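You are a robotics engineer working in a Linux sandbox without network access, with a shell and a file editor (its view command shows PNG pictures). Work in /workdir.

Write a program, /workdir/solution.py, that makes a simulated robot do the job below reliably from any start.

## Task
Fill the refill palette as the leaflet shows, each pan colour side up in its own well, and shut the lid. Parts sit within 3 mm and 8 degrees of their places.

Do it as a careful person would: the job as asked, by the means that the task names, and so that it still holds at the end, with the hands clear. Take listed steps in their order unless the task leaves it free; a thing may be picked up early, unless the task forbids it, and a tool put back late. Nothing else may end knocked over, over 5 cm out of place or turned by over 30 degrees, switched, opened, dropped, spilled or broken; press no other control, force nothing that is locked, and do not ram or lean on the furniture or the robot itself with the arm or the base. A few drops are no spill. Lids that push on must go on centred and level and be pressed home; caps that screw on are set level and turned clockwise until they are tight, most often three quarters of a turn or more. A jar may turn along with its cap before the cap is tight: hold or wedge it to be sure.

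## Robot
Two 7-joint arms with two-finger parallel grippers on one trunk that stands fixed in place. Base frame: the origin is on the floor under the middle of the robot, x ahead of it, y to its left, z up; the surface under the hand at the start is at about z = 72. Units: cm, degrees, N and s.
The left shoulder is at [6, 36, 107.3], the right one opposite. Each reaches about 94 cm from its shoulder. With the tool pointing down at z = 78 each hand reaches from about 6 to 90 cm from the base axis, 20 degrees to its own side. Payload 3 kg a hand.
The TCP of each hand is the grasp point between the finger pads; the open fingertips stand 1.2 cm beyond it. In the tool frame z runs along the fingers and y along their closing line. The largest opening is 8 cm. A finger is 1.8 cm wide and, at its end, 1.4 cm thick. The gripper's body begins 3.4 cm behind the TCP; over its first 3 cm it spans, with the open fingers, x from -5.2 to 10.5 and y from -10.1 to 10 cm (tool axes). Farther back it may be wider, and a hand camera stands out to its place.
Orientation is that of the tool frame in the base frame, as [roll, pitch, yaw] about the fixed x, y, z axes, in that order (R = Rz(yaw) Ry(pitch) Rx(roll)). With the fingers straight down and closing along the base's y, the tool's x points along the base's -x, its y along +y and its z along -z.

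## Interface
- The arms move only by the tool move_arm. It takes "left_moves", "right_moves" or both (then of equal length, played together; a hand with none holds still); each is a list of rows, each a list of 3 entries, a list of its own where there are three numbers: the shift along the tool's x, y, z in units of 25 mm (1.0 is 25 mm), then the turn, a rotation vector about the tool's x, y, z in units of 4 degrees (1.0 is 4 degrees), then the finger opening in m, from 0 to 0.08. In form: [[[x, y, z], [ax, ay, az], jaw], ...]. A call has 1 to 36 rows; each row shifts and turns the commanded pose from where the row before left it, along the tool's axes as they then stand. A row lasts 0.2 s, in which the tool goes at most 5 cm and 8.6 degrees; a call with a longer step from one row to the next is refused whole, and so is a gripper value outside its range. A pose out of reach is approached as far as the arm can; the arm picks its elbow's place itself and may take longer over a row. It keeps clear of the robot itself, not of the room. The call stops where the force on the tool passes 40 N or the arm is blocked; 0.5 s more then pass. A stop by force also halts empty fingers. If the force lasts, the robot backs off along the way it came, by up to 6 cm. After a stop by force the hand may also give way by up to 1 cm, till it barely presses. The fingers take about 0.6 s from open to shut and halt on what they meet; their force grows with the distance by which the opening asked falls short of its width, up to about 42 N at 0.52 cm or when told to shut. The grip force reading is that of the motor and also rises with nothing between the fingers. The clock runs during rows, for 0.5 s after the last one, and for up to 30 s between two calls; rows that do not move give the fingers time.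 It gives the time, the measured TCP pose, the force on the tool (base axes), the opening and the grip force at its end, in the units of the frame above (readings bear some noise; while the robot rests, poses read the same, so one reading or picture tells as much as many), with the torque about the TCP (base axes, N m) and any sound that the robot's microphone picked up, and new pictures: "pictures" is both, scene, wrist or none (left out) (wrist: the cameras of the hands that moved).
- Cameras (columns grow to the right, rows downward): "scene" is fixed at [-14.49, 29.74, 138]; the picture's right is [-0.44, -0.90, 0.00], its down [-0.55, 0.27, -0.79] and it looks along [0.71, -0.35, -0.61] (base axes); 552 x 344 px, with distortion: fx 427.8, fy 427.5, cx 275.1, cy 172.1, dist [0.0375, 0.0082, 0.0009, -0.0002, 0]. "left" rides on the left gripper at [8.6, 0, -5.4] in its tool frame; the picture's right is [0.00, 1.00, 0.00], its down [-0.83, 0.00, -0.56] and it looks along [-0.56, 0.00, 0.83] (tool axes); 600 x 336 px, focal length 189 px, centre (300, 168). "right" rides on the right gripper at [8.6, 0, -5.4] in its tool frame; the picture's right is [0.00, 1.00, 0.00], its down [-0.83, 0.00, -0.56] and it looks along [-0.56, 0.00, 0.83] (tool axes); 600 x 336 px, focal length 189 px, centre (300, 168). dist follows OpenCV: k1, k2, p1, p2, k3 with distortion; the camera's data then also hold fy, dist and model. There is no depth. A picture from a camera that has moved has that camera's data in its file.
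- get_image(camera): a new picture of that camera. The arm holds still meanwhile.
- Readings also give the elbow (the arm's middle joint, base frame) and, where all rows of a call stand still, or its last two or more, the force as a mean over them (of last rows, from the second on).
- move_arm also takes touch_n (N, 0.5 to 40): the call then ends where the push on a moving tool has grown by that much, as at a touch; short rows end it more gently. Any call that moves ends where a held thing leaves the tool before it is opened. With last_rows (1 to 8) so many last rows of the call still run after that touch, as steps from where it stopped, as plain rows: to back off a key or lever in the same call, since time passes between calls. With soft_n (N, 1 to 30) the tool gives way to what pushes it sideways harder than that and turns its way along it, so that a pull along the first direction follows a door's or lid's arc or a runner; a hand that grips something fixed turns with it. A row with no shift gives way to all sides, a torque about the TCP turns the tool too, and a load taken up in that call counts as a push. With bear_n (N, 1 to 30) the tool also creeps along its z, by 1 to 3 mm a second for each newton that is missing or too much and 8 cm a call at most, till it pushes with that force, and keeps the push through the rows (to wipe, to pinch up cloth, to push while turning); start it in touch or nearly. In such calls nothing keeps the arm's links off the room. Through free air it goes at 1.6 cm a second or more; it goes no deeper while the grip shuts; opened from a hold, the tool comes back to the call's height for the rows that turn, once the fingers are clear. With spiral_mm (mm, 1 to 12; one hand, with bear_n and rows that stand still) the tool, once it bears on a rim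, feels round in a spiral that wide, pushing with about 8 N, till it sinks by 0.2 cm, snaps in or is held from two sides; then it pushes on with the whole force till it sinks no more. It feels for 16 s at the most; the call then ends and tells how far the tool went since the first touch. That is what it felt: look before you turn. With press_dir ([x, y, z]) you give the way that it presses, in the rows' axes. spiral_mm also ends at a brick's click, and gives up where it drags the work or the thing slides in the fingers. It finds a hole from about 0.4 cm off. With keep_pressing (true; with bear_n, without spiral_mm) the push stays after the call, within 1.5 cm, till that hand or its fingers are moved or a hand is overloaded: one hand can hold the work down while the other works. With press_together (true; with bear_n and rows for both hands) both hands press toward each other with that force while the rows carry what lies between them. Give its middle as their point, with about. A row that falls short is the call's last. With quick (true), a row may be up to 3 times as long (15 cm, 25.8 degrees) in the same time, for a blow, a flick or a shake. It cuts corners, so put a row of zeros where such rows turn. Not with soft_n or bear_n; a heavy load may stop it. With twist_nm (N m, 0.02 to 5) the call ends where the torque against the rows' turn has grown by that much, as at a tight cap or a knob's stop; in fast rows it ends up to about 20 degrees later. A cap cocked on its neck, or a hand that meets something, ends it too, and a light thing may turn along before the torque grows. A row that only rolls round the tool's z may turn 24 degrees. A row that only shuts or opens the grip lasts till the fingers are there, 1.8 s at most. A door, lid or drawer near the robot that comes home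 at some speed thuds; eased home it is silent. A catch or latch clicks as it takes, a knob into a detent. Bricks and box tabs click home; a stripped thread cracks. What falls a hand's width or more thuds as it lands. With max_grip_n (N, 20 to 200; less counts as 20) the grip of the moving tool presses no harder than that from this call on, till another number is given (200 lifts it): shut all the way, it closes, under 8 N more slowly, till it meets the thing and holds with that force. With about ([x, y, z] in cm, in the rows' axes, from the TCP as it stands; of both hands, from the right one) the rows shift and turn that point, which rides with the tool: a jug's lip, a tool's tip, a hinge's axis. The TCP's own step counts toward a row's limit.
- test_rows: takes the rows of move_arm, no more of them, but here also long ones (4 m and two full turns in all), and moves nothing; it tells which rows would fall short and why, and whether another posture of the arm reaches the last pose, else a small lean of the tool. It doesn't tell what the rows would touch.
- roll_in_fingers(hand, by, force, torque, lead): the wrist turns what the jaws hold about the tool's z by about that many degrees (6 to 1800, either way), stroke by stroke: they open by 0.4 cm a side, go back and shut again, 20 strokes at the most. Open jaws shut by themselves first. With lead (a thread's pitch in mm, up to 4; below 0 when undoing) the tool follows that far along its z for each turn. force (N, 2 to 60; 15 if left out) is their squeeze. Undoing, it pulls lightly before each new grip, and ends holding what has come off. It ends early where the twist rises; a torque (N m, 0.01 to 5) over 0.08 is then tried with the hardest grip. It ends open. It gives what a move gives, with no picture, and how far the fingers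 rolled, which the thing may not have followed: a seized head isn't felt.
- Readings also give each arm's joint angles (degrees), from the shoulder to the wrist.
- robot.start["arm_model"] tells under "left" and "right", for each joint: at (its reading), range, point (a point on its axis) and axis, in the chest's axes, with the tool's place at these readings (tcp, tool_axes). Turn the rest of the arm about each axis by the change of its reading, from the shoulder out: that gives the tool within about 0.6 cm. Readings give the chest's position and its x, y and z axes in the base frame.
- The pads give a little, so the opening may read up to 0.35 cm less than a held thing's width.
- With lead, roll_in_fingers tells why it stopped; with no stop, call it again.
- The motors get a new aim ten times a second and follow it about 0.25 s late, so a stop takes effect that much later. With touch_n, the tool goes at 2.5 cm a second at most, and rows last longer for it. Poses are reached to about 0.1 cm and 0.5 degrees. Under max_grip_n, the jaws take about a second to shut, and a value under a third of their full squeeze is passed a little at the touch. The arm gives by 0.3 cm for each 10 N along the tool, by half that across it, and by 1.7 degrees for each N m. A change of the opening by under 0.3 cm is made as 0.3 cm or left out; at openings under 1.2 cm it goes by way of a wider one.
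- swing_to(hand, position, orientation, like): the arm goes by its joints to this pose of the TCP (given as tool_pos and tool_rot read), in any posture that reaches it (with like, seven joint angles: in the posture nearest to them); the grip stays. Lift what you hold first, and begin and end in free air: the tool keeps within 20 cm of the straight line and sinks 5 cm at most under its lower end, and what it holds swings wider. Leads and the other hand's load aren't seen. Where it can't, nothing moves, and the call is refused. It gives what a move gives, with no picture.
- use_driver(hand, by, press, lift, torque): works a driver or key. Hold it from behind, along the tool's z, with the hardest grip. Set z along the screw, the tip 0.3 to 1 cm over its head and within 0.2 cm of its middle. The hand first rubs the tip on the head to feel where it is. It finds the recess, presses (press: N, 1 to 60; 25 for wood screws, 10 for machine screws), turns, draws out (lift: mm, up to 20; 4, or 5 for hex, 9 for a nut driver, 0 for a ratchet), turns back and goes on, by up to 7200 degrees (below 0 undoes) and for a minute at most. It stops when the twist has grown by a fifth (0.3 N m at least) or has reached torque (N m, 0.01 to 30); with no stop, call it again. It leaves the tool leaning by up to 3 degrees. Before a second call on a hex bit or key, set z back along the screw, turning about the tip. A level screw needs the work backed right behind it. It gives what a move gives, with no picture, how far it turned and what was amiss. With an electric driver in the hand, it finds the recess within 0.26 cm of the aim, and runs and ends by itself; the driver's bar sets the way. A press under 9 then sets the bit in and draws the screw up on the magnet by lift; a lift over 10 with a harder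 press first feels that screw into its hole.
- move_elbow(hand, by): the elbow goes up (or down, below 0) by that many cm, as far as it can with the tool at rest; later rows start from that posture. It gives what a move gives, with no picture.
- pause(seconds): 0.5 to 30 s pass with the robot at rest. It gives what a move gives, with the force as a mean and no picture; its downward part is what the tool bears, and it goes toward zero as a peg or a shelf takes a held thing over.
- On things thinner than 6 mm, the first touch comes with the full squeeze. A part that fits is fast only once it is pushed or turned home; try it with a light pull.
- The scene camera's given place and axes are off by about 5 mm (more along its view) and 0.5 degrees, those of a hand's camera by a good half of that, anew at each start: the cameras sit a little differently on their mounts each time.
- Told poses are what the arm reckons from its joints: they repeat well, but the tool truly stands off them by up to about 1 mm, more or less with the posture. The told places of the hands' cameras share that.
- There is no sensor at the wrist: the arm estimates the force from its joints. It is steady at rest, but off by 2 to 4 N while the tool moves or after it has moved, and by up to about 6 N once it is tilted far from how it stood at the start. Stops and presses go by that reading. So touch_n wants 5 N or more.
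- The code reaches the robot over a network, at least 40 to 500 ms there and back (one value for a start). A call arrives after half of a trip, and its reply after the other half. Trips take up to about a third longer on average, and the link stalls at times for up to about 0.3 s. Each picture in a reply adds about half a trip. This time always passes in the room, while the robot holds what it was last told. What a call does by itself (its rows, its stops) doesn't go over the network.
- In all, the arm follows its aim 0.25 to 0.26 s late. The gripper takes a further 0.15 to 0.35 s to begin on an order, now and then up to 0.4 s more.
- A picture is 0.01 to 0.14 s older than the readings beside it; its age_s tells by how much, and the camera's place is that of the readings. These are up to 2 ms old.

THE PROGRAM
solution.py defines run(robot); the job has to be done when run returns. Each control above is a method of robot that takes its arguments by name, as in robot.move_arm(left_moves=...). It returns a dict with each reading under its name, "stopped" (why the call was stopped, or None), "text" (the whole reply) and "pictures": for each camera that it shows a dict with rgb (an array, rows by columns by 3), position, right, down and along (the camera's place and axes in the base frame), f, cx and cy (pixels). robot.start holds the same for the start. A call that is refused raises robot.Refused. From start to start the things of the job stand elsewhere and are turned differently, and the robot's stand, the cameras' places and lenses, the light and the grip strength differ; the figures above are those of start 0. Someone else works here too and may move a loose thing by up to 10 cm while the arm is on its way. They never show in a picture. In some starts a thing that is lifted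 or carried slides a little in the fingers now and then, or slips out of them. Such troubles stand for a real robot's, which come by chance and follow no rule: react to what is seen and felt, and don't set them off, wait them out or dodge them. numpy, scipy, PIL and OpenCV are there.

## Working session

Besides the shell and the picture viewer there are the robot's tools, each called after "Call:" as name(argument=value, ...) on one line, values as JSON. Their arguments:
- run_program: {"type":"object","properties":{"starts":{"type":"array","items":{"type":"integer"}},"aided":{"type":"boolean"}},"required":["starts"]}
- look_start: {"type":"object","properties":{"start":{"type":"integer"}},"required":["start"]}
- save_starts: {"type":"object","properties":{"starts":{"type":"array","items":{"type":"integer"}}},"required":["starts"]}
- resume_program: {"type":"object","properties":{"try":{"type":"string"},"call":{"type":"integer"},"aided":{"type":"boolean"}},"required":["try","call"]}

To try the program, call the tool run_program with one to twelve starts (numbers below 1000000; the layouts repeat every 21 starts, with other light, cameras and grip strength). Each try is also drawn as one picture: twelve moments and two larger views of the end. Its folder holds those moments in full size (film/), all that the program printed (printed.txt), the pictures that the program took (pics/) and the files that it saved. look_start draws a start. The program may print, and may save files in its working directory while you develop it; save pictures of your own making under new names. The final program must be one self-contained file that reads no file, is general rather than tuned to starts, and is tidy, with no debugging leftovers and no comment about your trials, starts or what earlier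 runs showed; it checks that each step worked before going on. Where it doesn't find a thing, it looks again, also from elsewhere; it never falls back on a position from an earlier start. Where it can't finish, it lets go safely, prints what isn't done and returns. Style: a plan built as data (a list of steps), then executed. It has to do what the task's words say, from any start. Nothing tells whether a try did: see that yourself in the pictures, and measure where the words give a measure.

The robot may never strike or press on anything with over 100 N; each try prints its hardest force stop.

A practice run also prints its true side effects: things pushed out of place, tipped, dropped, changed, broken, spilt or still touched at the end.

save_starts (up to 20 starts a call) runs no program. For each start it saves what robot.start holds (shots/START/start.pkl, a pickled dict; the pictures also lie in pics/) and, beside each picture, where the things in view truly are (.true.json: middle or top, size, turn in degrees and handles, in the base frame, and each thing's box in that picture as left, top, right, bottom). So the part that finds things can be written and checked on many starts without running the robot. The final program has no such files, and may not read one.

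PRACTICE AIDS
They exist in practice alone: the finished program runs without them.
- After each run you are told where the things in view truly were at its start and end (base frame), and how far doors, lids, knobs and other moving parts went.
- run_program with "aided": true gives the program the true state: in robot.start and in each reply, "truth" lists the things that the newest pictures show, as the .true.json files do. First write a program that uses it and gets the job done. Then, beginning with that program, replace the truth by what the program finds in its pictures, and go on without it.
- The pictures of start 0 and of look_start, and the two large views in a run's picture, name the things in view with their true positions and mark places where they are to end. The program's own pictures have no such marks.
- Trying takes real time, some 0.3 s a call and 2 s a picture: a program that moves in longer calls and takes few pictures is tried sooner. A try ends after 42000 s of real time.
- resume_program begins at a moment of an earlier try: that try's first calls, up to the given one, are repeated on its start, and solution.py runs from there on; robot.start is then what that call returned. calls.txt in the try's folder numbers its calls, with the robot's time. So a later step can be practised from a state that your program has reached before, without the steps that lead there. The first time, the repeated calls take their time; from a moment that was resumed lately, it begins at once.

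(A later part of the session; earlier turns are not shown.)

Call:
run_program(starts=[96,97,98,99,100,101,102,103,104,105,106,107])

```text
start 96: the program ran to its end; ended at 1001 s after 570 calls; force stops 0; side effects: none; picture: runs/040_start96/film.png
truly, at the start (base frame, cm): refill palette middle [49.6, -2.8, 72.6], turned -170.0 degrees; white eyeshadow pan middle [60.6, 20.9, 72.5], turned -146.0 degrees; yellow eyeshadow pan middle [65.0, 13.0, 72.5], turned 86.0 degrees; orange eyeshadow pan middle [77.7, -3.7, 72.5], turned 33.0 degrees; red eyeshadow pan middle [54.0, 14.1, 72.5], turned -92.0 degrees; pink eyeshadow pan middle [57.0, -18.0, 72.5], turned 73.0 degrees; brown eyeshadow pan middle [79.2, 6.4, 72.5], turned -40.0 degrees; green eyeshadow pan middle [87.9, 7.6, 72.5], turned -66.0 degrees; teal eyeshadow pan middle [72.8, 19.5, 72.5], turned 116.0 degrees; blue eyeshadow pan middle [69.9, 3.8, 72.5], turned 26.0 degrees; purple eyeshadow pan middle [66.5, -17.4, 72.5], turned -37.0 degrees; grey eyeshadow pan middle [74.5, 12.8, 72.5], turned 150.0 degrees; black eyeshadow pan middle [76.5, 1.4, 72.5], turned -92.0 degrees; highlighter pan middle [24.5, 4.5, 72.5], turned -104.0 degrees; rose blush pan middle [27.4, -3.1, 72.5], turned 46.0 degrees; peach blush pan middle [45.7, 11.1, 72.5], turned 172.0 degrees
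truly, at the end (base frame, cm): refill palette middle [50.1, -2.7, 72.6], turned -170.0 degrees; white eyeshadow pan middle [61.1, -6.0, 73.2], turned -170.0 degrees; yellow eyeshadow pan middle [57.0, -6.7, 73.2], turned 100.0 degrees; orange eyeshadow pan middle [53.1, -7.5, 73.2], turned 10.0 degrees; red eyeshadow pan middle [49.0, -8.2, 73.2], turned -80.0 degrees; pink eyeshadow pan middle [45.0, -8.9, 73.2], turned 100.0 degrees; brown eyeshadow pan middle [40.9, -9.6, 73.2], turned -80.0 degrees; green eyeshadow pan middle [60.4, -2.1, 73.2], turned 10.0 degrees; teal eyeshadow pan middle [56.4, -2.8, 73.2], turned 100.0 degrees; blue eyeshadow pan middle [52.4, -3.5, 73.2], turned 10.0 degrees; purple eyeshadow pan middle [48.3, -4.3, 73.2], turned 10.0 degrees; grey eyeshadow pan middle [44.3, -5.0, 73.2], turned -170.0 degrees; black eyeshadow pan middle [40.2, -5.7, 73.2], turned -80.0 degrees; highlighter pan middle [58.1, 1.7, 73.1], turned -140.0 degrees; rose blush pan middle [52.4, 0.7, 73.1], turned 41.0 degrees; peach blush pan middle [46.7, -0.3, 73.1], turned 166.0 degrees
The palette is filled and its lid is shut.
570 calls; slips 0 troubles 0 []

start 97: the program ran to its end; ended at 1382 s after 726 calls; force stops 0; side effects: none; picture: runs/040_start97/film.png
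truly, at the start (base frame, cm): refill palette middle [51.6, -6.6, 72.6], turned -178.0 degrees; white eyeshadow pan middle [50.1, 5.4, 72.5], turned 148.0 degrees; yellow eyeshadow pan middle [48.0, -21.6, 72.5], turned 106.0 degrees; orange eyeshadow pan middle [73.6, 3.5, 72.5], turned 85.0 degrees; red eyeshadow pan middle [76.0, -11.8, 72.5], turned 154.0 degrees; pink eyeshadow pan middle [63.2, 6.9, 72.5], turned -152.0 degrees; brown eyeshadow pan middle [81.8, -7.2, 72.5], turned -34.0 degrees; green eyeshadow pan middle [68.4, -2.4, 72.5], turned -112.0 degrees; teal eyeshadow pan middle [74.7, 13.1, 72.5], turned -131.0 degrees; blue eyeshadow pan middle [65.4, -17.9, 72.5], turned -172.0 degrees; purple eyeshadow pan middle [82.0, 10.3, 72.5], turned -145.0 degrees; grey eyeshadow pan middle [47.2, 10.4, 72.5], turned 109.0 degrees; black eyeshadow pan middle [70.2, -15.6, 72.5], turned 83.0 degrees; highlighter pan middle [32.8, -25.4, 72.5], turned -48.0 degrees; rose blush pan middle [40.0, 10.4, 72.5], turned 20.0 degrees; peach blush pan middle [31.1, -9.2, 72.5], turned -91.0 degrees
truly, at the end (base frame, cm): refill palette middle [52.3, -6.5, 72.6], turned -178.0 degrees; white eyeshadow pan middle [62.7, -11.3, 73.2], turned -178.0 degrees; yellow eyeshadow pan middle [58.6, -11.4, 73.2], turned 92.0 degrees; orange eyeshadow pan middle [54.5, -11.6, 73.2], turned 92.0 degrees; red eyeshadow pan middle [50.4, -11.8, 73.2], turned -178.0 degrees; pink eyeshadow pan middle [46.4, -11.9, 73.2], turned -178.0 degrees; brown eyeshadow pan middle [42.2, -12.0, 73.2], turned -88.0 degrees; green eyeshadow pan middle [62.6, -7.3, 73.2], turned -178.0 degrees; teal eyeshadow pan middle [58.5, -7.4, 73.2], turned -88.0 degrees; blue eyeshadow pan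 middle [54.4, -7.6, 73.2], turned -178.0 degrees; purple eyeshadow pan middle [50.3, -7.7, 73.2], turned -178.0 degrees; grey eyeshadow pan middle [46.2, -7.9, 73.2], turned 92.0 degrees; black eyeshadow pan middle [42.1, -8.0, 73.2], turned 92.0 degrees; highlighter pan middle [60.9, -3.1, 73.1], turned -46.0 degrees; rose blush pan middle [55.0, -3.4, 73.1], turned 23.0 degrees; peach blush pan middle [49.3, -3.6, 73.1], turned -89.0 degrees
The palette is filled and its lid is shut.
726 calls; slips 0 troubles 0 []

start 98: the program ran to its end; ended at 1111 s after 605 calls; force stops 1, the hardest at 40 N; side effects: none; picture: runs/040_start98/film.png
truly, at the start (base frame, cm): refill palette middle [62.9, 6.4, 72.6], turned -130.0 degrees; white eyeshadow pan middle [73.2, -6.6, 72.5], turned 170.0 degrees; yellow eyeshadow pan middle [72.2, 28.9, 72.5], turned 139.0 degrees; orange eyeshadow pan middle [62.1, -12.3, 72.5], turned 74.0 degrees; red eyeshadow pan middle [83.3, 33.5, 72.5], turned 180.0 degrees; pink eyeshadow pan middle [88.4, 16.3, 72.5], turned -115.0 degrees; brown eyeshadow pan middle [63.2, 29.2, 72.5], turned 31.0 degrees; green eyeshadow pan middle [67.7, 31.4, 72.5], turned -151.0 degrees; teal eyeshadow pan middle [87.1, 44.4, 72.5], turned -61.0 degrees; blue eyeshadow pan middle [77.2, -2.9, 72.5], turned 131.0 degrees; purple eyeshadow pan middle [54.5, 16.4, 72.5], turned 64.0 degrees; grey eyeshadow pan middle [82.7, 3.7, 72.5], turned 163.0 degrees; black eyeshadow pan middle [81.7, 22.6, 72.5], turned -47.0 degrees; highlighter pan middle [35.4, 4.4, 72.5], turned 83.0 degrees; rose blush pan middle [57.8, -21.2, 72.5], turned 38.0 degrees; peach blush pan middle [48.6, -10.8, 72.5], turned -90.0 degrees
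truly, at the end (base frame, cm): refill palette middle [63.2, 6.7, 72.6], turned -130.0 degrees; white eyeshadow pan middle [73.7, 11.2, 73.2], turned 140.0 degrees; yellow eyeshadow pan middle [71.1, 8.1, 73.2], turned 140.0 degrees; orange eyeshadow pan middle [68.5, 4.9, 73.2], turned -40.0 degrees; red eyeshadow pan middle [65.8, 1.8, 73.2], turned 140.0 degrees; pink eyeshadow pan middle [63.1, -1.3, 73.2], turned -40.0 degrees; brown eyeshadow pan middle [60.6, -4.5, 73.2], turned -40.0 degrees; green eyeshadow pan middle [70.6, 13.8, 73.2], turned -130.0 degrees; teal eyeshadow pan middle [68.0, 10.7, 73.2], turned -130.0 degrees; blue eyeshadow pan middle [65.4, 7.6, 73.2], turned 140.0 degrees; purple eyeshadow pan middle [62.8, 4.4, 73.2], turned 50.0 degrees; grey eyeshadow pan middle [60.1, 1.3, 73.2], turned -130.0 degrees; black eyeshadow pan middle [57.5, -1.9, 73.2], turned -40.0 degrees; highlighter pan middle [66.5, 15.4, 73.1], turned 87.0 degrees; rose blush pan middle [62.7, 10.9, 73.1], turned 57.0 degrees; peach blush pan middle [58.9, 6.4, 73.1], turned -85.0 degrees
The palette is filled and its lid is shut.
605 calls; slips 0 troubles 1 ['stops so far: 1, the hardest at 40 N']

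start 99: the program ran to its end; ended at 1245 s after 648 calls; force stops 0; side effects: none; picture: runs/040_start99/film.png
truly, at the start (base frame, cm): refill palette middle [47.0, -2.1, 72.6], turned -170.0 degrees; white eyeshadow pan middle [72.1, 4.3, 72.5], turned 8.0 degrees; yellow eyeshadow pan middle [61.9, 15.2, 72.5], turned 100.0 degrees; orange eyeshadow pan middle [48.1, -18.5, 72.5], turned -103.0 degrees; red eyeshadow pan middle [70.3, -17.0, 72.5], turned -76.0 degrees; pink eyeshadow pan middle [64.8, -16.9, 72.5], turned -62.0 degrees; brown eyeshadow pan middle [65.9, 6.1, 72.5], turned 173.0 degrees; green eyeshadow pan middle [75.4, -3.0, 72.5], turned 156.0 degrees; teal eyeshadow pan middle [76.9, -17.5, 72.5], turned 105.0 degrees; blue eyeshadow pan middle [65.3, -8.7, 72.5], turned -66.0 degrees; purple eyeshadow pan middle [80.2, -11.1, 72.5], turned 63.0 degrees; grey eyeshadow pan middle [82.1, 8.1, 72.5], turned -136.0 degrees; black eyeshadow pan middle [59.0, -17.4, 72.5], turned 120.0 degrees; highlighter pan middle [28.2, 4.6, 72.5], turned -19.0 degrees; rose blush pan middle [28.8, -9.0, 72.5], turned 78.0 degrees; peach blush pan middle [37.2, 14.4, 72.5], turned 36.0 degrees
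truly, at the end (base frame, cm): refill palette middle [47.8, -1.8, 72.6], turned -170.0 degrees; white eyeshadow pan middle [58.9, -5.0, 73.2], turned 10.0 degrees; yellow eyeshadow pan middle [54.9, -5.7, 73.2], turned 100.0 degrees; orange eyeshadow pan middle [50.8, -6.5, 73.2], turned -80.0 degrees; red eyeshadow pan middle [46.8, -7.2, 73.2], turned -80.0 degrees; pink eyeshadow pan middle [42.8, -7.9, 73.2], turned -80.0 degrees; brown eyeshadow pan middle [38.7, -8.7, 73.2], turned -170.0 degrees; green eyeshadow pan middle [58.2, -1.0, 73.2], turned 100.0 degrees; teal eyeshadow pan middle [54.1, -1.8, 73.2], turned 101.0 degrees; blue eyeshadow pan middle [50.1, -2.6, 73.2], turned 10.0 degrees; purple eyeshadow pan middle [46.1, -3.3, 73.2], turned 100.0 degrees; grey eyeshadow pan middle [42.1, -4.0, 73.2], turned -170.0 degrees; black eyeshadow pan middle [37.9, -4.8, 73.2], turned 100.0 degrees; highlighter pan middle [55.9, 2.8, 73.1], turned -23.0 degrees; rose blush pan middle [50.2, 1.8, 73.1], turned 74.0 degrees; peach blush pan middle [44.5, 0.7, 73.1], turned 32.0 degrees
The palette is filled and its lid is shut.
648 calls; slips 0 troubles 2 []

start 100: the program ran to its end; ended at 1078 s after 635 calls; force stops 0; side effects: none; picture: runs/040_start100/film.png
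truly, at the start (base frame, cm): refill palette middle [47.8, -2.7, 72.6], turned 178.0 degrees; white eyeshadow pan middle [63.7, 11.8, 72.5], turned 39.0 degrees; yellow eyeshadow pan middle [71.2, 13.8, 72.5], turned -122.0 degrees; orange eyeshadow pan middle [67.8, 4.6, 72.5], turned -159.0 degrees; red eyeshadow pan middle [66.7, -1.6, 72.5], turned -101.0 degrees; pink eyeshadow pan middle [77.6, 9.8, 72.5], turned 18.0 degrees; brown eyeshadow pan middle [83.1, -19.1, 72.5], turned 19.0 degrees; green eyeshadow pan middle [76.8, -17.5, 72.5], turned -16.0 degrees; teal eyeshadow pan middle [78.0, 20.3, 72.5], turned -64.0 degrees; blue eyeshadow pan middle [73.3, -12.0, 72.5], turned -125.0 degrees; purple eyeshadow pan middle [80.4, 4.5, 72.5], turned 9.0 degrees; grey eyeshadow pan middle [75.7, -3.0, 72.5], turned -115.0 degrees; black eyeshadow pan middle [86.4, 17.6, 72.5], turned -121.0 degrees; highlighter pan middle [51.3, -17.6, 72.5], turned -143.0 degrees; rose blush pan middle [56.9, 17.7, 72.5], turned -51.0 degrees; peach blush pan middle [36.5, -19.3, 72.5], turned 21.0 degrees
truly, at the end (base frame, cm): refill palette middle [48.6, -2.6, 72.6], turned 178.0 degrees; white eyeshadow pan middle [58.6, -8.1, 73.1], turned -2.0 degrees; yellow eyeshadow pan middle [54.5, -8.0, 73.2], turned -92.0 degrees; orange eyeshadow pan middle [50.4, -7.8, 73.2], turned 178.0 degrees; red eyeshadow pan middle [46.3, -7.7, 73.2], turned -92.0 degrees; pink eyeshadow pan middle [42.2, -7.6, 73.2], turned -2.0 degrees; brown eyeshadow pan middle [38.1, -7.4, 73.2], turned -2.0 degrees; green eyeshadow pan middle [58.8, -4.1, 73.2], turned -2.0 degrees; teal eyeshadow pan middle [54.7, -4.0, 73.2], turned -92.0 degrees; blue eyeshadow pan middle [50.6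, -3.8, 73.2], turned -92.0 degrees; purple eyeshadow pan middle [46.5, -3.7, 73.2], turned -92.0 degrees; grey eyeshadow pan middle [42.4, -3.5, 73.2], turned 178.0 degrees; black eyeshadow pan middle [38.3, -3.4, 73.2], turned -92.0 degrees; highlighter pan middle [57.4, 0.2, 73.1], turned -145.0 degrees; rose blush pan middle [51.6, 0.3, 73.1], turned -53.0 degrees; peach blush pan middle [45.8, 0.5, 73.1], turned 19.0 degrees
The palette is filled and its lid is shut.
635 calls; slips 0 troubles 0 []

start 101: the program ran to its end; ended at 1006 s after 558 calls; force stops 1, the hardest at 40 N; side effects: none; picture: runs/040_start101/film.png
truly, at the start (base frame, cm): refill palette middle [48.7, -0.5, 72.6], turned -174.0 degrees; white eyeshadow pan middle [77.5, -17.9, 72.5], turned 163.0 degrees; yellow eyeshadow pan middle [67.6, -7.0, 72.5], turned -175.0 degrees; orange eyeshadow pan middle [83.0, -10.7, 72.5], turned 55.0 degrees; red eyeshadow pan middle [80.3, 11.6, 72.5], turned -48.0 degrees; pink eyeshadow pan middle [74.0, 14.7, 72.5], turned -130.0 degrees; brown eyeshadow pan middle [65.5, 8.7, 72.5], turned -24.0 degrees; green eyeshadow pan middle [52.2, 14.3, 72.5], turned 74.0 degrees; teal eyeshadow pan middle [90.1, 13.7, 72.5], turned -104.0 degrees; blue eyeshadow pan middle [46.0, 14.2, 72.5], turned 49.0 degrees; purple eyeshadow pan middle [66.6, 15.7, 72.5], turned 126.0 degrees; grey eyeshadow pan middle [61.6, -14.7, 72.5], turned -100.0 degrees; black eyeshadow pan middle [72.7, 1.3, 72.5], turned -160.0 degrees; highlighter pan middle [27.1, 8.3, 72.5], turned 169.0 degrees; rose blush pan middle [41.1, -16.4, 72.5], turned 7.0 degrees; peach blush pan middle [28.4, -4.4, 72.5], turned -132.0 degrees
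truly, at the end (base frame, cm): refill palette middle [49.7, -0.3, 72.6], turned -174.0 degrees; white eyeshadow pan middle [60.4, -4.4, 73.2], turned 96.0 degrees; yellow eyeshadow pan middle [56.4, -4.9, 73.2], turned -174.0 degrees; orange eyeshadow pan middle [52.3, -5.3, 73.2], turned 96.0 degrees; red eyeshadow pan middle [48.2, -5.7, 73.2], turned -84.0 degrees; pink eyeshadow pan middle [44.2, -6.2, 73.2], turned -174.0 degrees; brown eyeshadow pan middle [40.0, -6.5, 73.2], turned -84.0 degrees; green eyeshadow pan middle [60.0, -0.4, 73.2], turned 6.0 degrees; teal eyeshadow pan middle [56.0, -0.9, 73.2], turned -84.0 degrees; blue eyeshadow pan middle [51.9, -1.3, 73.2], turned 6.0 degrees; purple eyeshadow pan middle [47.8, -1.7, 73.2], turned 96.0 degrees; grey eyeshadow pan middle [43.8, -2.1, 73.2], turned -84.0 degrees; black eyeshadow pan middle [39.6, -2.6, 73.2], turned -174.0 degrees; highlighter pan middle [58.0, 3.5, 73.1], turned 177.0 degrees; rose blush pan middle [52.3, 3.0, 73.1], turned 14.0 degrees; peach blush pan middle [46.5, 2.3, 73.1], turned -126.0 degrees
The palette is filled and its lid is shut.
558 calls; slips 0 troubles 1 ['stops so far: 1, the hardest at 40 N']

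start 102: the program ran to its end; ended at 1160 s after 606 calls; force stops 0; side effects: none; picture: runs/040_start102/film.png
truly, at the start (base frame, cm): refill palette middle [53.3, -8.5, 72.6], turned 177.0 degrees; white eyeshadow pan middle [79.7, 7.2, 72.5], turned -32.0 degrees; yellow eyeshadow pan middle [82.9, 14.9, 72.5], turned -131.0 degrees; orange eyeshadow pan middle [70.5, 10.7, 72.5], turned -93.0 degrees; red eyeshadow pan middle [83.1, -1.2, 72.5], turned 19.0 degrees; pink eyeshadow pan middle [58.7, 18.9, 72.5], turned 99.0 degrees; brown eyeshadow pan middle [62.5, 9.0, 72.5], turned 103.0 degrees; green eyeshadow pan middle [61.0, 14.0, 72.5], turned 156.0 degrees; teal eyeshadow pan middle [72.6, 5.0, 72.5], turned -180.0 degrees; blue eyeshadow pan middle [75.5, -17.4, 72.5], turned -95.0 degrees; purple eyeshadow pan middle [53.0, 14.5, 72.5], turned -82.0 degrees; grey eyeshadow pan middle [85.2, 9.3, 72.5], turned 80.0 degrees; black eyeshadow pan middle [67.2, 16.2, 72.5], turned 157.0 degrees; highlighter pan middle [52.5, 8.2, 72.5], turned 138.0 degrees; rose blush pan middle [34.5, -0.3, 72.5], turned -66.0 degrees; peach blush pan middle [25.0, 0.4, 72.5], turned 113.0 degrees
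truly, at the end (base frame, cm): refill palette middle [53.9, -8.5, 72.6], turned 177.0 degrees; white eyeshadow pan middle [63.8, -14.2, 73.2], turned -93.0 degrees; yellow eyeshadow pan middle [59.7, -14.0, 73.2], turned 177.0 degrees; orange eyeshadow pan middle [55.6, -13.7, 73.2], turned -93.0 degrees; red eyeshadow pan middle [51.5, -13.5, 73.2], turned -3.0 degrees; pink eyeshadow pan middle [47.4, -13.3, 73.2], turned 87.0 degrees; brown eyeshadow pan middle [43.3, -13.1, 73.2], turned 87.0 degrees; green eyeshadow pan middle [64.0, -10.2, 73.2], turned 177.0 degrees; teal eyeshadow pan middle [59.9, -10.0, 73.2], turned 177.0 degrees; blue eyeshadow pan middle [55.9, -9.7, 73.2], turned 177.0 degrees; purple eyeshadow pan middle [51.8, -9.5, 73.2], turned -92.0 degrees; grey eyeshadow pan middle [47.6, -9.3, 73.2], turned 87.0 degrees; black eyeshadow pan middle [43.5, -9.0, 73.2], turned 177.0 degrees; highlighter pan middle [62.7, -6.0, 73.1], turned 135.0 degrees; rose blush pan middle [56.9, -5.6, 73.1], turned -69.0 degrees; peach blush pan middle [51.1, -5.3, 73.1], turned 111.0 degrees
The palette is filled and its lid is shut.
606 calls; slips 1 troubles 3 []

start 103: the program ran to its end; ended at 1281 s after 595 calls; force stops 0; side effects: none; picture: runs/040_start103/film.png
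truly, at the start (base frame, cm): refill palette middle [57.0, -0.9, 72.6], turned 77.0 degrees; white eyeshadow pan middle [72.6, -6.7, 72.5], turned -150.0 degrees; yellow eyeshadow pan middle [80.5, 1.4, 72.5], turned -67.0 degrees; orange eyeshadow pan middle [78.8, -14.1, 72.5], turned -97.0 degrees; red eyeshadow pan middle [79.6, -6.1, 72.5], turned -67.0 degrees; pink eyeshadow pan middle [56.1, -21.2, 72.5], turned 163.0 degrees; brown eyeshadow pan middle [79.1, 8.8, 72.5], turned -85.0 degrees; green eyeshadow pan middle [83.8, -13.8, 72.5], turned -164.0 degrees; teal eyeshadow pan middle [72.3, 3.6, 72.5], turned 134.0 degrees; blue eyeshadow pan middle [77.6, 13.7, 72.5], turned 89.0 degrees; purple eyeshadow pan middle [68.3, -21.9, 72.5], turned 15.0 degrees; grey eyeshadow pan middle [79.3, -19.8, 72.5], turned -117.0 degrees; black eyeshadow pan middle [72.6, 14.9, 72.5], turned -37.0 degrees; highlighter pan middle [42.3, -8.8, 72.5], turned 10.0 degrees; rose blush pan middle [34.6, -5.6, 72.5], turned -151.0 degrees; peach blush pan middle [31.7, -14.8, 72.5], turned -145.0 degrees
truly, at the end (base frame, cm): refill palette middle [56.8, -1.4, 72.6], turned 78.0 degrees; white eyeshadow pan middle [49.5, -10.3, 73.2], turned -103.0 degrees; yellow eyeshadow pan middle [50.4, -6.3, 73.2], turned -103.0 degrees; orange eyeshadow pan middle [51.3, -2.3, 73.2], turned -12.0 degrees; red eyeshadow pan middle [52.1, 1.7, 73.2], turned 78.0 degrees; pink eyeshadow pan middle [53.1, 5.7, 73.2], turned 167.0 degrees; brown eyeshadow pan middle [53.9, 9.7, 73.2], turned 168.0 degrees; green eyeshadow pan middle [53.4, -11.2, 73.2], turned -12.0 degrees; teal eyeshadow pan middle [54.3, -7.2, 73.2], turned 168.0 degrees; blue eyeshadow pan middle [55.1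, -3.2, 73.2], turned 78.0 degrees; purple eyeshadow pan middle [56.0, 0.9, 73.2], turned 78.0 degrees; grey eyeshadow pan middle [56.9, 4.9, 73.2], turned -102.0 degrees; black eyeshadow pan middle [57.8, 8.9, 73.2], turned -103.0 degrees; highlighter pan middle [57.9, -10.5, 73.1], turned 42.0 degrees; rose blush pan middle [59.1, -4.9, 73.1], turned -178.0 degrees; peach blush pan middle [60.3, 0.8, 73.1], turned -144.0 degrees
The palette is filled and its lid is shut.
595 calls; slips 0 troubles 1 []

start 104: the program ran to its end; ended at 1410 s after 677 calls; force stops 2, the hardest at 43 N; side effects: none; picture: runs/040_start104/film.png
truly, at the start (base frame, cm): refill palette middle [50.5, 1.2, 72.6], turned -180.0 degrees; white eyeshadow pan middle [58.9, -19.5, 72.5], turned -103.0 degrees; yellow eyeshadow pan middle [68.1, 5.8, 72.5], turned 91.0 degrees; orange eyeshadow pan middle [77.5, -3.8, 72.5], turned -27.0 degrees; red eyeshadow pan middle [89.4, 14.9, 72.5], turned 103.0 degrees; pink eyeshadow pan middle [77.4, -19.0, 72.5], turned 96.0 degrees; brown eyeshadow pan middle [46.2, 15.4, 72.5], turned 20.0 degrees; green eyeshadow pan middle [68.3, -14.3, 72.5], turned -7.0 degrees; teal eyeshadow pan middle [66.0, 13.2, 72.5], turned 131.0 degrees; blue eyeshadow pan middle [64.3, 19.3, 72.5], turned 80.0 degrees; purple eyeshadow pan middle [58.1, 21.7, 72.5], turned -161.0 degrees; grey eyeshadow pan middle [80.0, 9.9, 72.5], turned 164.0 degrees; black eyeshadow pan middle [76.4, -8.5, 72.5], turned -173.0 degrees; highlighter pan middle [53.4, 14.3, 72.5], turned 131.0 degrees; rose blush pan middle [36.5, 19.6, 72.5], turned 177.0 degrees; peach blush pan middle [52.7, -13.5, 72.5], turned 32.0 degrees
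truly, at the end (base frame, cm): refill palette middle [51.1, 1.4, 72.6], turned -180.0 degrees; white eyeshadow pan middle [61.4, -3.7, 73.2], turned -90.0 degrees; yellow eyeshadow pan middle [57.3, -3.8, 73.2], turned 90.0 degrees; orange eyeshadow pan middle [53.2, -3.8, 73.2], turned -90.0 degrees; red eyeshadow pan middle [49.1, -3.7, 73.2], turned 90.0 degrees; pink eyeshadow pan middle [45.0, -3.8, 73.2], turned 90.0 degrees; brown eyeshadow pan middle [40.9, -3.8, 73.2], turned 90.0 degrees; green eyeshadow pan middle [61.4, 0.3, 73.2], turned 0.0 degrees; teal eyeshadow pan middle [57.2, 0.3, 73.2], turned -180.0 degrees; blue eyeshadow pan middle [53.2, 0.2, 73.2], turned 90.0 degrees; purple eyeshadow pan middle [49.1, 0.3, 73.2], turned -180.0 degrees; grey eyeshadow pan middle [45.0, 0.2, 73.2], turned -180.0 degrees; black eyeshadow pan middle [40.9, 0.1, 73.2], turned -180.0 degrees; highlighter pan middle [59.8, 4.4, 73.1], turned 131.0 degrees; rose blush pan middle [54.0, 4.4, 73.1], turned 177.0 degrees; peach blush pan middle [48.3, 4.4, 73.1], turned 20.0 degrees
The palette is filled and its lid is shut.
677 calls; slips 3 troubles 6 ['stops so far: 2, the hardest at 43 N']

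start 105: the program ran to its end; ended at 1206 s after 599 calls; force stops 0; side effects: none; picture: runs/040_start105/film.png
truly, at the start (base frame, cm): refill palette middle [53.1, -4.4, 72.6], turned 106.0 degrees; white eyeshadow pan middle [70.2, 9.7, 72.5], turned -114.0 degrees; yellow eyeshadow pan middle [76.2, 5.7, 72.5], turned 52.0 degrees; orange eyeshadow pan middle [35.0, -13.9, 72.5], turned -32.0 degrees; red eyeshadow pan middle [87.4, 14.1, 72.5], turned -72.0 degrees; pink eyeshadow pan middle [80.2, -7.6, 72.5], turned 74.0 degrees; brown eyeshadow pan middle [72.0, 19.9, 72.5], turned 0.0 degrees; green eyeshadow pan middle [59.9, 21.4, 72.5], turned -103.0 degrees; teal eyeshadow pan middle [82.2, -0.4, 72.5], turned -112.0 degrees; blue eyeshadow pan middle [79.9, 11.5, 72.5], turned -17.0 degrees; purple eyeshadow pan middle [61.9, 14.4, 72.5], turned -33.0 degrees; grey eyeshadow pan middle [72.9, -16.4, 72.5], turned 96.0 degrees; black eyeshadow pan middle [73.3, -10.6, 72.5], turned 125.0 degrees; highlighter pan middle [28.4, -4.3, 72.5], turned 154.0 degrees; rose blush pan middle [29.4, -17.5, 72.5], turned 98.0 degrees; peach blush pan middle [49.1, 14.9, 72.5], turned -63.0 degrees
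truly, at the end (base frame, cm): refill palette middle [53.3, -4.9, 72.6], turned 106.0 degrees; white eyeshadow pan middle [51.0, -16.2, 73.2], turned 16.0 degrees; yellow eyeshadow pan middle [49.9, -12.2, 73.2], turned 16.0 degrees; orange eyeshadow pan middle [48.8, -8.3, 73.2], turned -75.0 degrees; red eyeshadow pan middle [47.7, -4.3, 73.2], turned -74.0 degrees; pink eyeshadow pan middle [46.6, -0.4, 73.2], turned -74.0 degrees; brown eyeshadow pan middle [45.5, 3.5, 73.2], turned 16.0 degrees; green eyeshadow pan middle [54.9, -15.1, 73.2], turned -74.0 degrees; teal eyeshadow pan middle [53.8, -11.2, 73.2], turned -74.0 degrees; blue eyeshadow pan middle [52.7, -7.2, 73.2], turned 16.0 degrees; purple eyeshadow pan middle [51.5, -3.3, 73.2], turned -74.0 degrees; grey eyeshadow pan middle [50.4, 0.6, 73.2], turned -164.0 degrees; black eyeshadow pan middle [49.3, 4.6, 73.2], turned -164.0 degrees; highlighter pan middle [58.5, -12.5, 73.1], turned 139.0 degrees; rose blush pan middle [57.0, -7.0, 73.1], turned 98.0 degrees; peach blush pan middle [55.4, -1.3, 73.1], turned -63.0 degrees
The palette is filled and its lid is shut.
599 calls; slips 0 troubles 0 []

start 106: the program ran to its end; ended at 1098 s after 622 calls; force stops 0; side effects: none; picture: runs/040_start106/film.png
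truly, at the start (base frame, cm): refill palette middle [53.9, 0.7, 72.6], turned 177.0 degrees; white eyeshadow pan middle [65.9, 13.7, 72.5], turned -92.0 degrees; yellow eyeshadow pan middle [59.8, 18.9, 72.5], turned 79.0 degrees; orange eyeshadow pan middle [52.8, -14.4, 72.5], turned 39.0 degrees; red eyeshadow pan middle [53.9, 20.1, 72.5], turned 129.0 degrees; pink eyeshadow pan middle [58.3, -18.4, 72.5], turned 157.0 degrees; brown eyeshadow pan middle [47.5, 13.5, 72.5], turned -113.0 degrees; green eyeshadow pan middle [80.1, -16.7, 72.5], turned 46.0 degrees; teal eyeshadow pan middle [89.5, 11.4, 72.5], turned -123.0 degrees; blue eyeshadow pan middle [80.6, 5.4, 72.5], turned 129.0 degrees; purple eyeshadow pan middle [74.6, -13.2, 72.5], turned 92.0 degrees; grey eyeshadow pan middle [75.9, -5.0, 72.5], turned 97.0 degrees; black eyeshadow pan middle [77.4, 0.3, 72.5], turned 170.0 degrees; highlighter pan middle [34.0, 19.7, 72.5], turned -110.0 degrees; rose blush pan middle [40.6, 16.5, 72.5], turned 83.0 degrees; peach blush pan middle [32.7, -1.4, 72.5], turned -157.0 degrees
truly, at the end (base frame, cm): refill palette middle [54.9, 0.7, 72.6], turned 177.0 degrees; white eyeshadow pan middle [64.8, -5.1, 73.2], turned -93.0 degrees; yellow eyeshadow pan middle [60.7, -4.9, 73.2], turned 87.0 degrees; orange eyeshadow pan middle [56.6, -4.6, 73.2], turned -4.0 degrees; red eyeshadow pan middle [52.5, -4.3, 73.2], turned 177.0 degrees; pink eyeshadow pan middle [48.4, -4.1, 73.2], turned 177.0 degrees; brown eyeshadow pan middle [44.3, -3.9, 73.2], turned -93.0 degrees; green eyeshadow pan middle [65.0, -1.1, 73.2], turned -3.0 degrees; teal eyeshadow pan middle [60.9, -0.8, 73.2], turned -93.0 degrees; blue eyeshadow pan middle [56.9, -0.6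, 73.2], turned 87.0 degrees; purple eyeshadow pan middle [52.8, -0.4, 73.2], turned 177.0 degrees; grey eyeshadow pan middle [48.7, -0.2, 73.2], turned 177.0 degrees; black eyeshadow pan middle [44.6, 0.2, 73.2], turned 87.0 degrees; highlighter pan middle [63.7, 3.2, 73.1], turned -24.0 degrees; rose blush pan middle [57.9, 3.6, 73.1], turned 79.0 degrees; peach blush pan middle [52.1, 3.9, 73.1], turned -161.0 degrees
The palette is filled and its lid is shut.
622 calls; slips 0 troubles 1 []

start 107: the program ran to its end; ended at 941 s after 576 calls; force stops 1, the hardest at 40 N; side effects: none; picture: runs/040_start107/film.png
truly, at the start (base frame, cm): refill palette middle [50.0, -7.8, 72.6], turned 180.0 degrees; white eyeshadow pan middle [58.6, 5.9, 72.5], turned 171.0 degrees; yellow eyeshadow pan middle [77.7, -10.4, 72.5], turned 108.0 degrees; orange eyeshadow pan middle [62.0, -21.0, 72.5], turned -104.0 degrees; red eyeshadow pan middle [73.4, 9.8, 72.5], turned 49.0 degrees; pink eyeshadow pan middle [73.3, -18.4, 72.5], turned 132.0 degrees; brown eyeshadow pan middle [44.0, 11.2, 72.5], turned 176.0 degrees; green eyeshadow pan middle [78.5, 3.8, 72.5], turned 122.0 degrees; teal eyeshadow pan middle [66.1, 6.4, 72.5], turned 131.0 degrees; blue eyeshadow pan middle [53.7, 8.2, 72.5], turned -72.0 degrees; purple eyeshadow pan middle [66.5, 12.8, 72.5], turned 57.0 degrees; grey eyeshadow pan middle [84.7, 2.8, 72.5], turned -41.0 degrees; black eyeshadow pan middle [82.9, -28.1, 72.5], turned 175.0 degrees; highlighter pan middle [30.3, 5.5, 72.5], turned -87.0 degrees; rose blush pan middle [29.1, 13.6, 72.5], turned -3.0 degrees; peach blush pan middle [25.4, -5.2, 72.5], turned -163.0 degrees
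truly, at the end (base frame, cm): refill palette middle [50.7, -7.7, 72.6], turned 180.0 degrees; white eyeshadow pan middle [60.9, -13.0, 73.2], turned 90.0 degrees; yellow eyeshadow pan middle [56.8, -13.0, 73.2], turned 90.0 degrees; orange eyeshadow pan middle [52.7, -13.0, 73.2], turned -90.0 degrees; red eyeshadow pan middle [48.6, -12.9, 73.2], turned 90.0 degrees; pink eyeshadow pan middle [44.5, -12.9, 73.2], turned 90.0 degrees; brown eyeshadow pan middle [40.4, -12.9, 73.2], turned -90.0 degrees; green eyeshadow pan middle [61.0, -8.9, 73.2], turned 90.0 degrees; teal eyeshadow pan middle [56.9, -9.0, 73.2], turned 90.0 degrees; blue eyeshadow pan middle [52.7, -8.9, 73.2], turned -90.0 degrees; purple eyeshadow pan middle [48.7, -8.9, 73.2], turned 90.0 degrees; grey eyeshadow pan middle [44.6, -8.9, 73.2], turned 0.0 degrees; black eyeshadow pan middle [40.4, -8.9, 73.2], turned 180.0 degrees; highlighter pan middle [59.4, -4.8, 73.1], turned -87.0 degrees; rose blush pan middle [53.7, -4.7, 73.1], turned -4.0 degrees; peach blush pan middle [47.8, -4.8, 73.1], turned -164.0 degrees
The palette is filled and its lid is shut.
576 calls; slips 0 troubles 0 ['stops so far: 1, the hardest at 40 N']
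```

```bash
cd /workdir && ./ev 040 | uniq -f1 | head -70
```

```text
== 040_start100 feel:33 real 981.43 cpu 102.33
== 040_start101 feel:21 real 978.45 cpu 133.93
[437] play left 7 [43.41 5.2 74.39 6.1 0. ] err [ 0.04 -0.02 0.22 0.02 0. ] 0.90 [0.5, -0.6, 2.5] stopped in row 7 (left hand): LIMIT at 40 N  t 795.9
[450] TROUBLE highlighter it was not where it had been
== 040_start102 feel:24 real 1080.26 cpu 135.89
[143] TROUBLE red pan it was not where it had been
[164] TOPPLE [ 87.4 -14.2 74.6 30. ] left [ 84.54 -15.85 75.1 -150. 0. ] [ 88.44 -13.6 75.1 -150. 0. ] inf
[164] TROUBLE red pan no hand can topple it
[435] SLIP black pan [43.39 -8.97 75.34 87. 0.1 ] stopped in row 2 (left hand): the held thing left the tool 860.50
== 040_start103 feel:23 real 1057.36 cpu 104.50
[177] TROUBLE brown pan it was not where it had been
== 040_start104 feel:19 real 1296.54 cpu 202.79
[81] TROUBLE white pan it was not where it had been
[119] jaws 2.82 2.59 2.50 stopped in row 2 (left hand): LIMIT at 43 N  [60.78 -3.53 74.5 90.2 -7.9 ]
[186] jaws 2.82 2.80 0.10 stopped in row 3 (left hand): LIMIT at 40 N  [48.54 -3.44 74.5 90.41 -7.9 ]
[208] TROUBLE pink pan it was not where it had been
[255] SLIP brown pan [42.96 4.3 76.61 61.89 -8.1 ] stopped in row 8 (left hand): the held thing left the tool 563.50
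[306] TROUBLE green pan it lay otherwise than it had seemed
[374] SLIP blue pan [52.96 0.18 75.35 90.2 -0.1 ] stopped in row 2 (left hand): the held thing left the tool 774.90
[508] SLIP second applicator [ 30.1 -10.09 76.11 5.1 0.3 ] stopped in row 5 (left hand): the held thing left the tool 1062.20
== 040_start105 feel:32 real 1076.28 cpu 100.39
== 040_start106 feel:25 real 1067.11 cpu 136.65
[170] TROUBLE orange pan it was not where it had been
== 040_start107 feel:34 real 895.03 cpu 91.64
[563] play right 27 [ 50.6 -0.52 75.34 269.8 -0. ] err [-0.09 -0.05 2.29 -0.04 -0. ] 0.00 [2.0, -1.2, -0.4] stopped in row 6 (right hand): LIMIT at 40
== 040_start96 feel:31 real 907.61 cpu 82.57
== 040_start97 feel:39 real 1167.29 cpu 115.32
== 040_start98 feel:22 real 1038.71 cpu 122.19
[88] TROUBLE white pan it was not where it had been
[123] play left 8 [ 73.19 11.01 74.56 139.6 -8.4 ] err [ 0.03 -0.05 0.17 0.07 -0. ] 2.50 [1.1, 3.8, 1.1] stopped in row 8 (left hand): LIMIT at 40 N  
== 040_start99 feel:30 real 1151.25 cpu 132.99
[75] TROUBLE yellow pan it was not where it had been
[389] TROUBLE purple pan it lay otherwise than it had seemed
```

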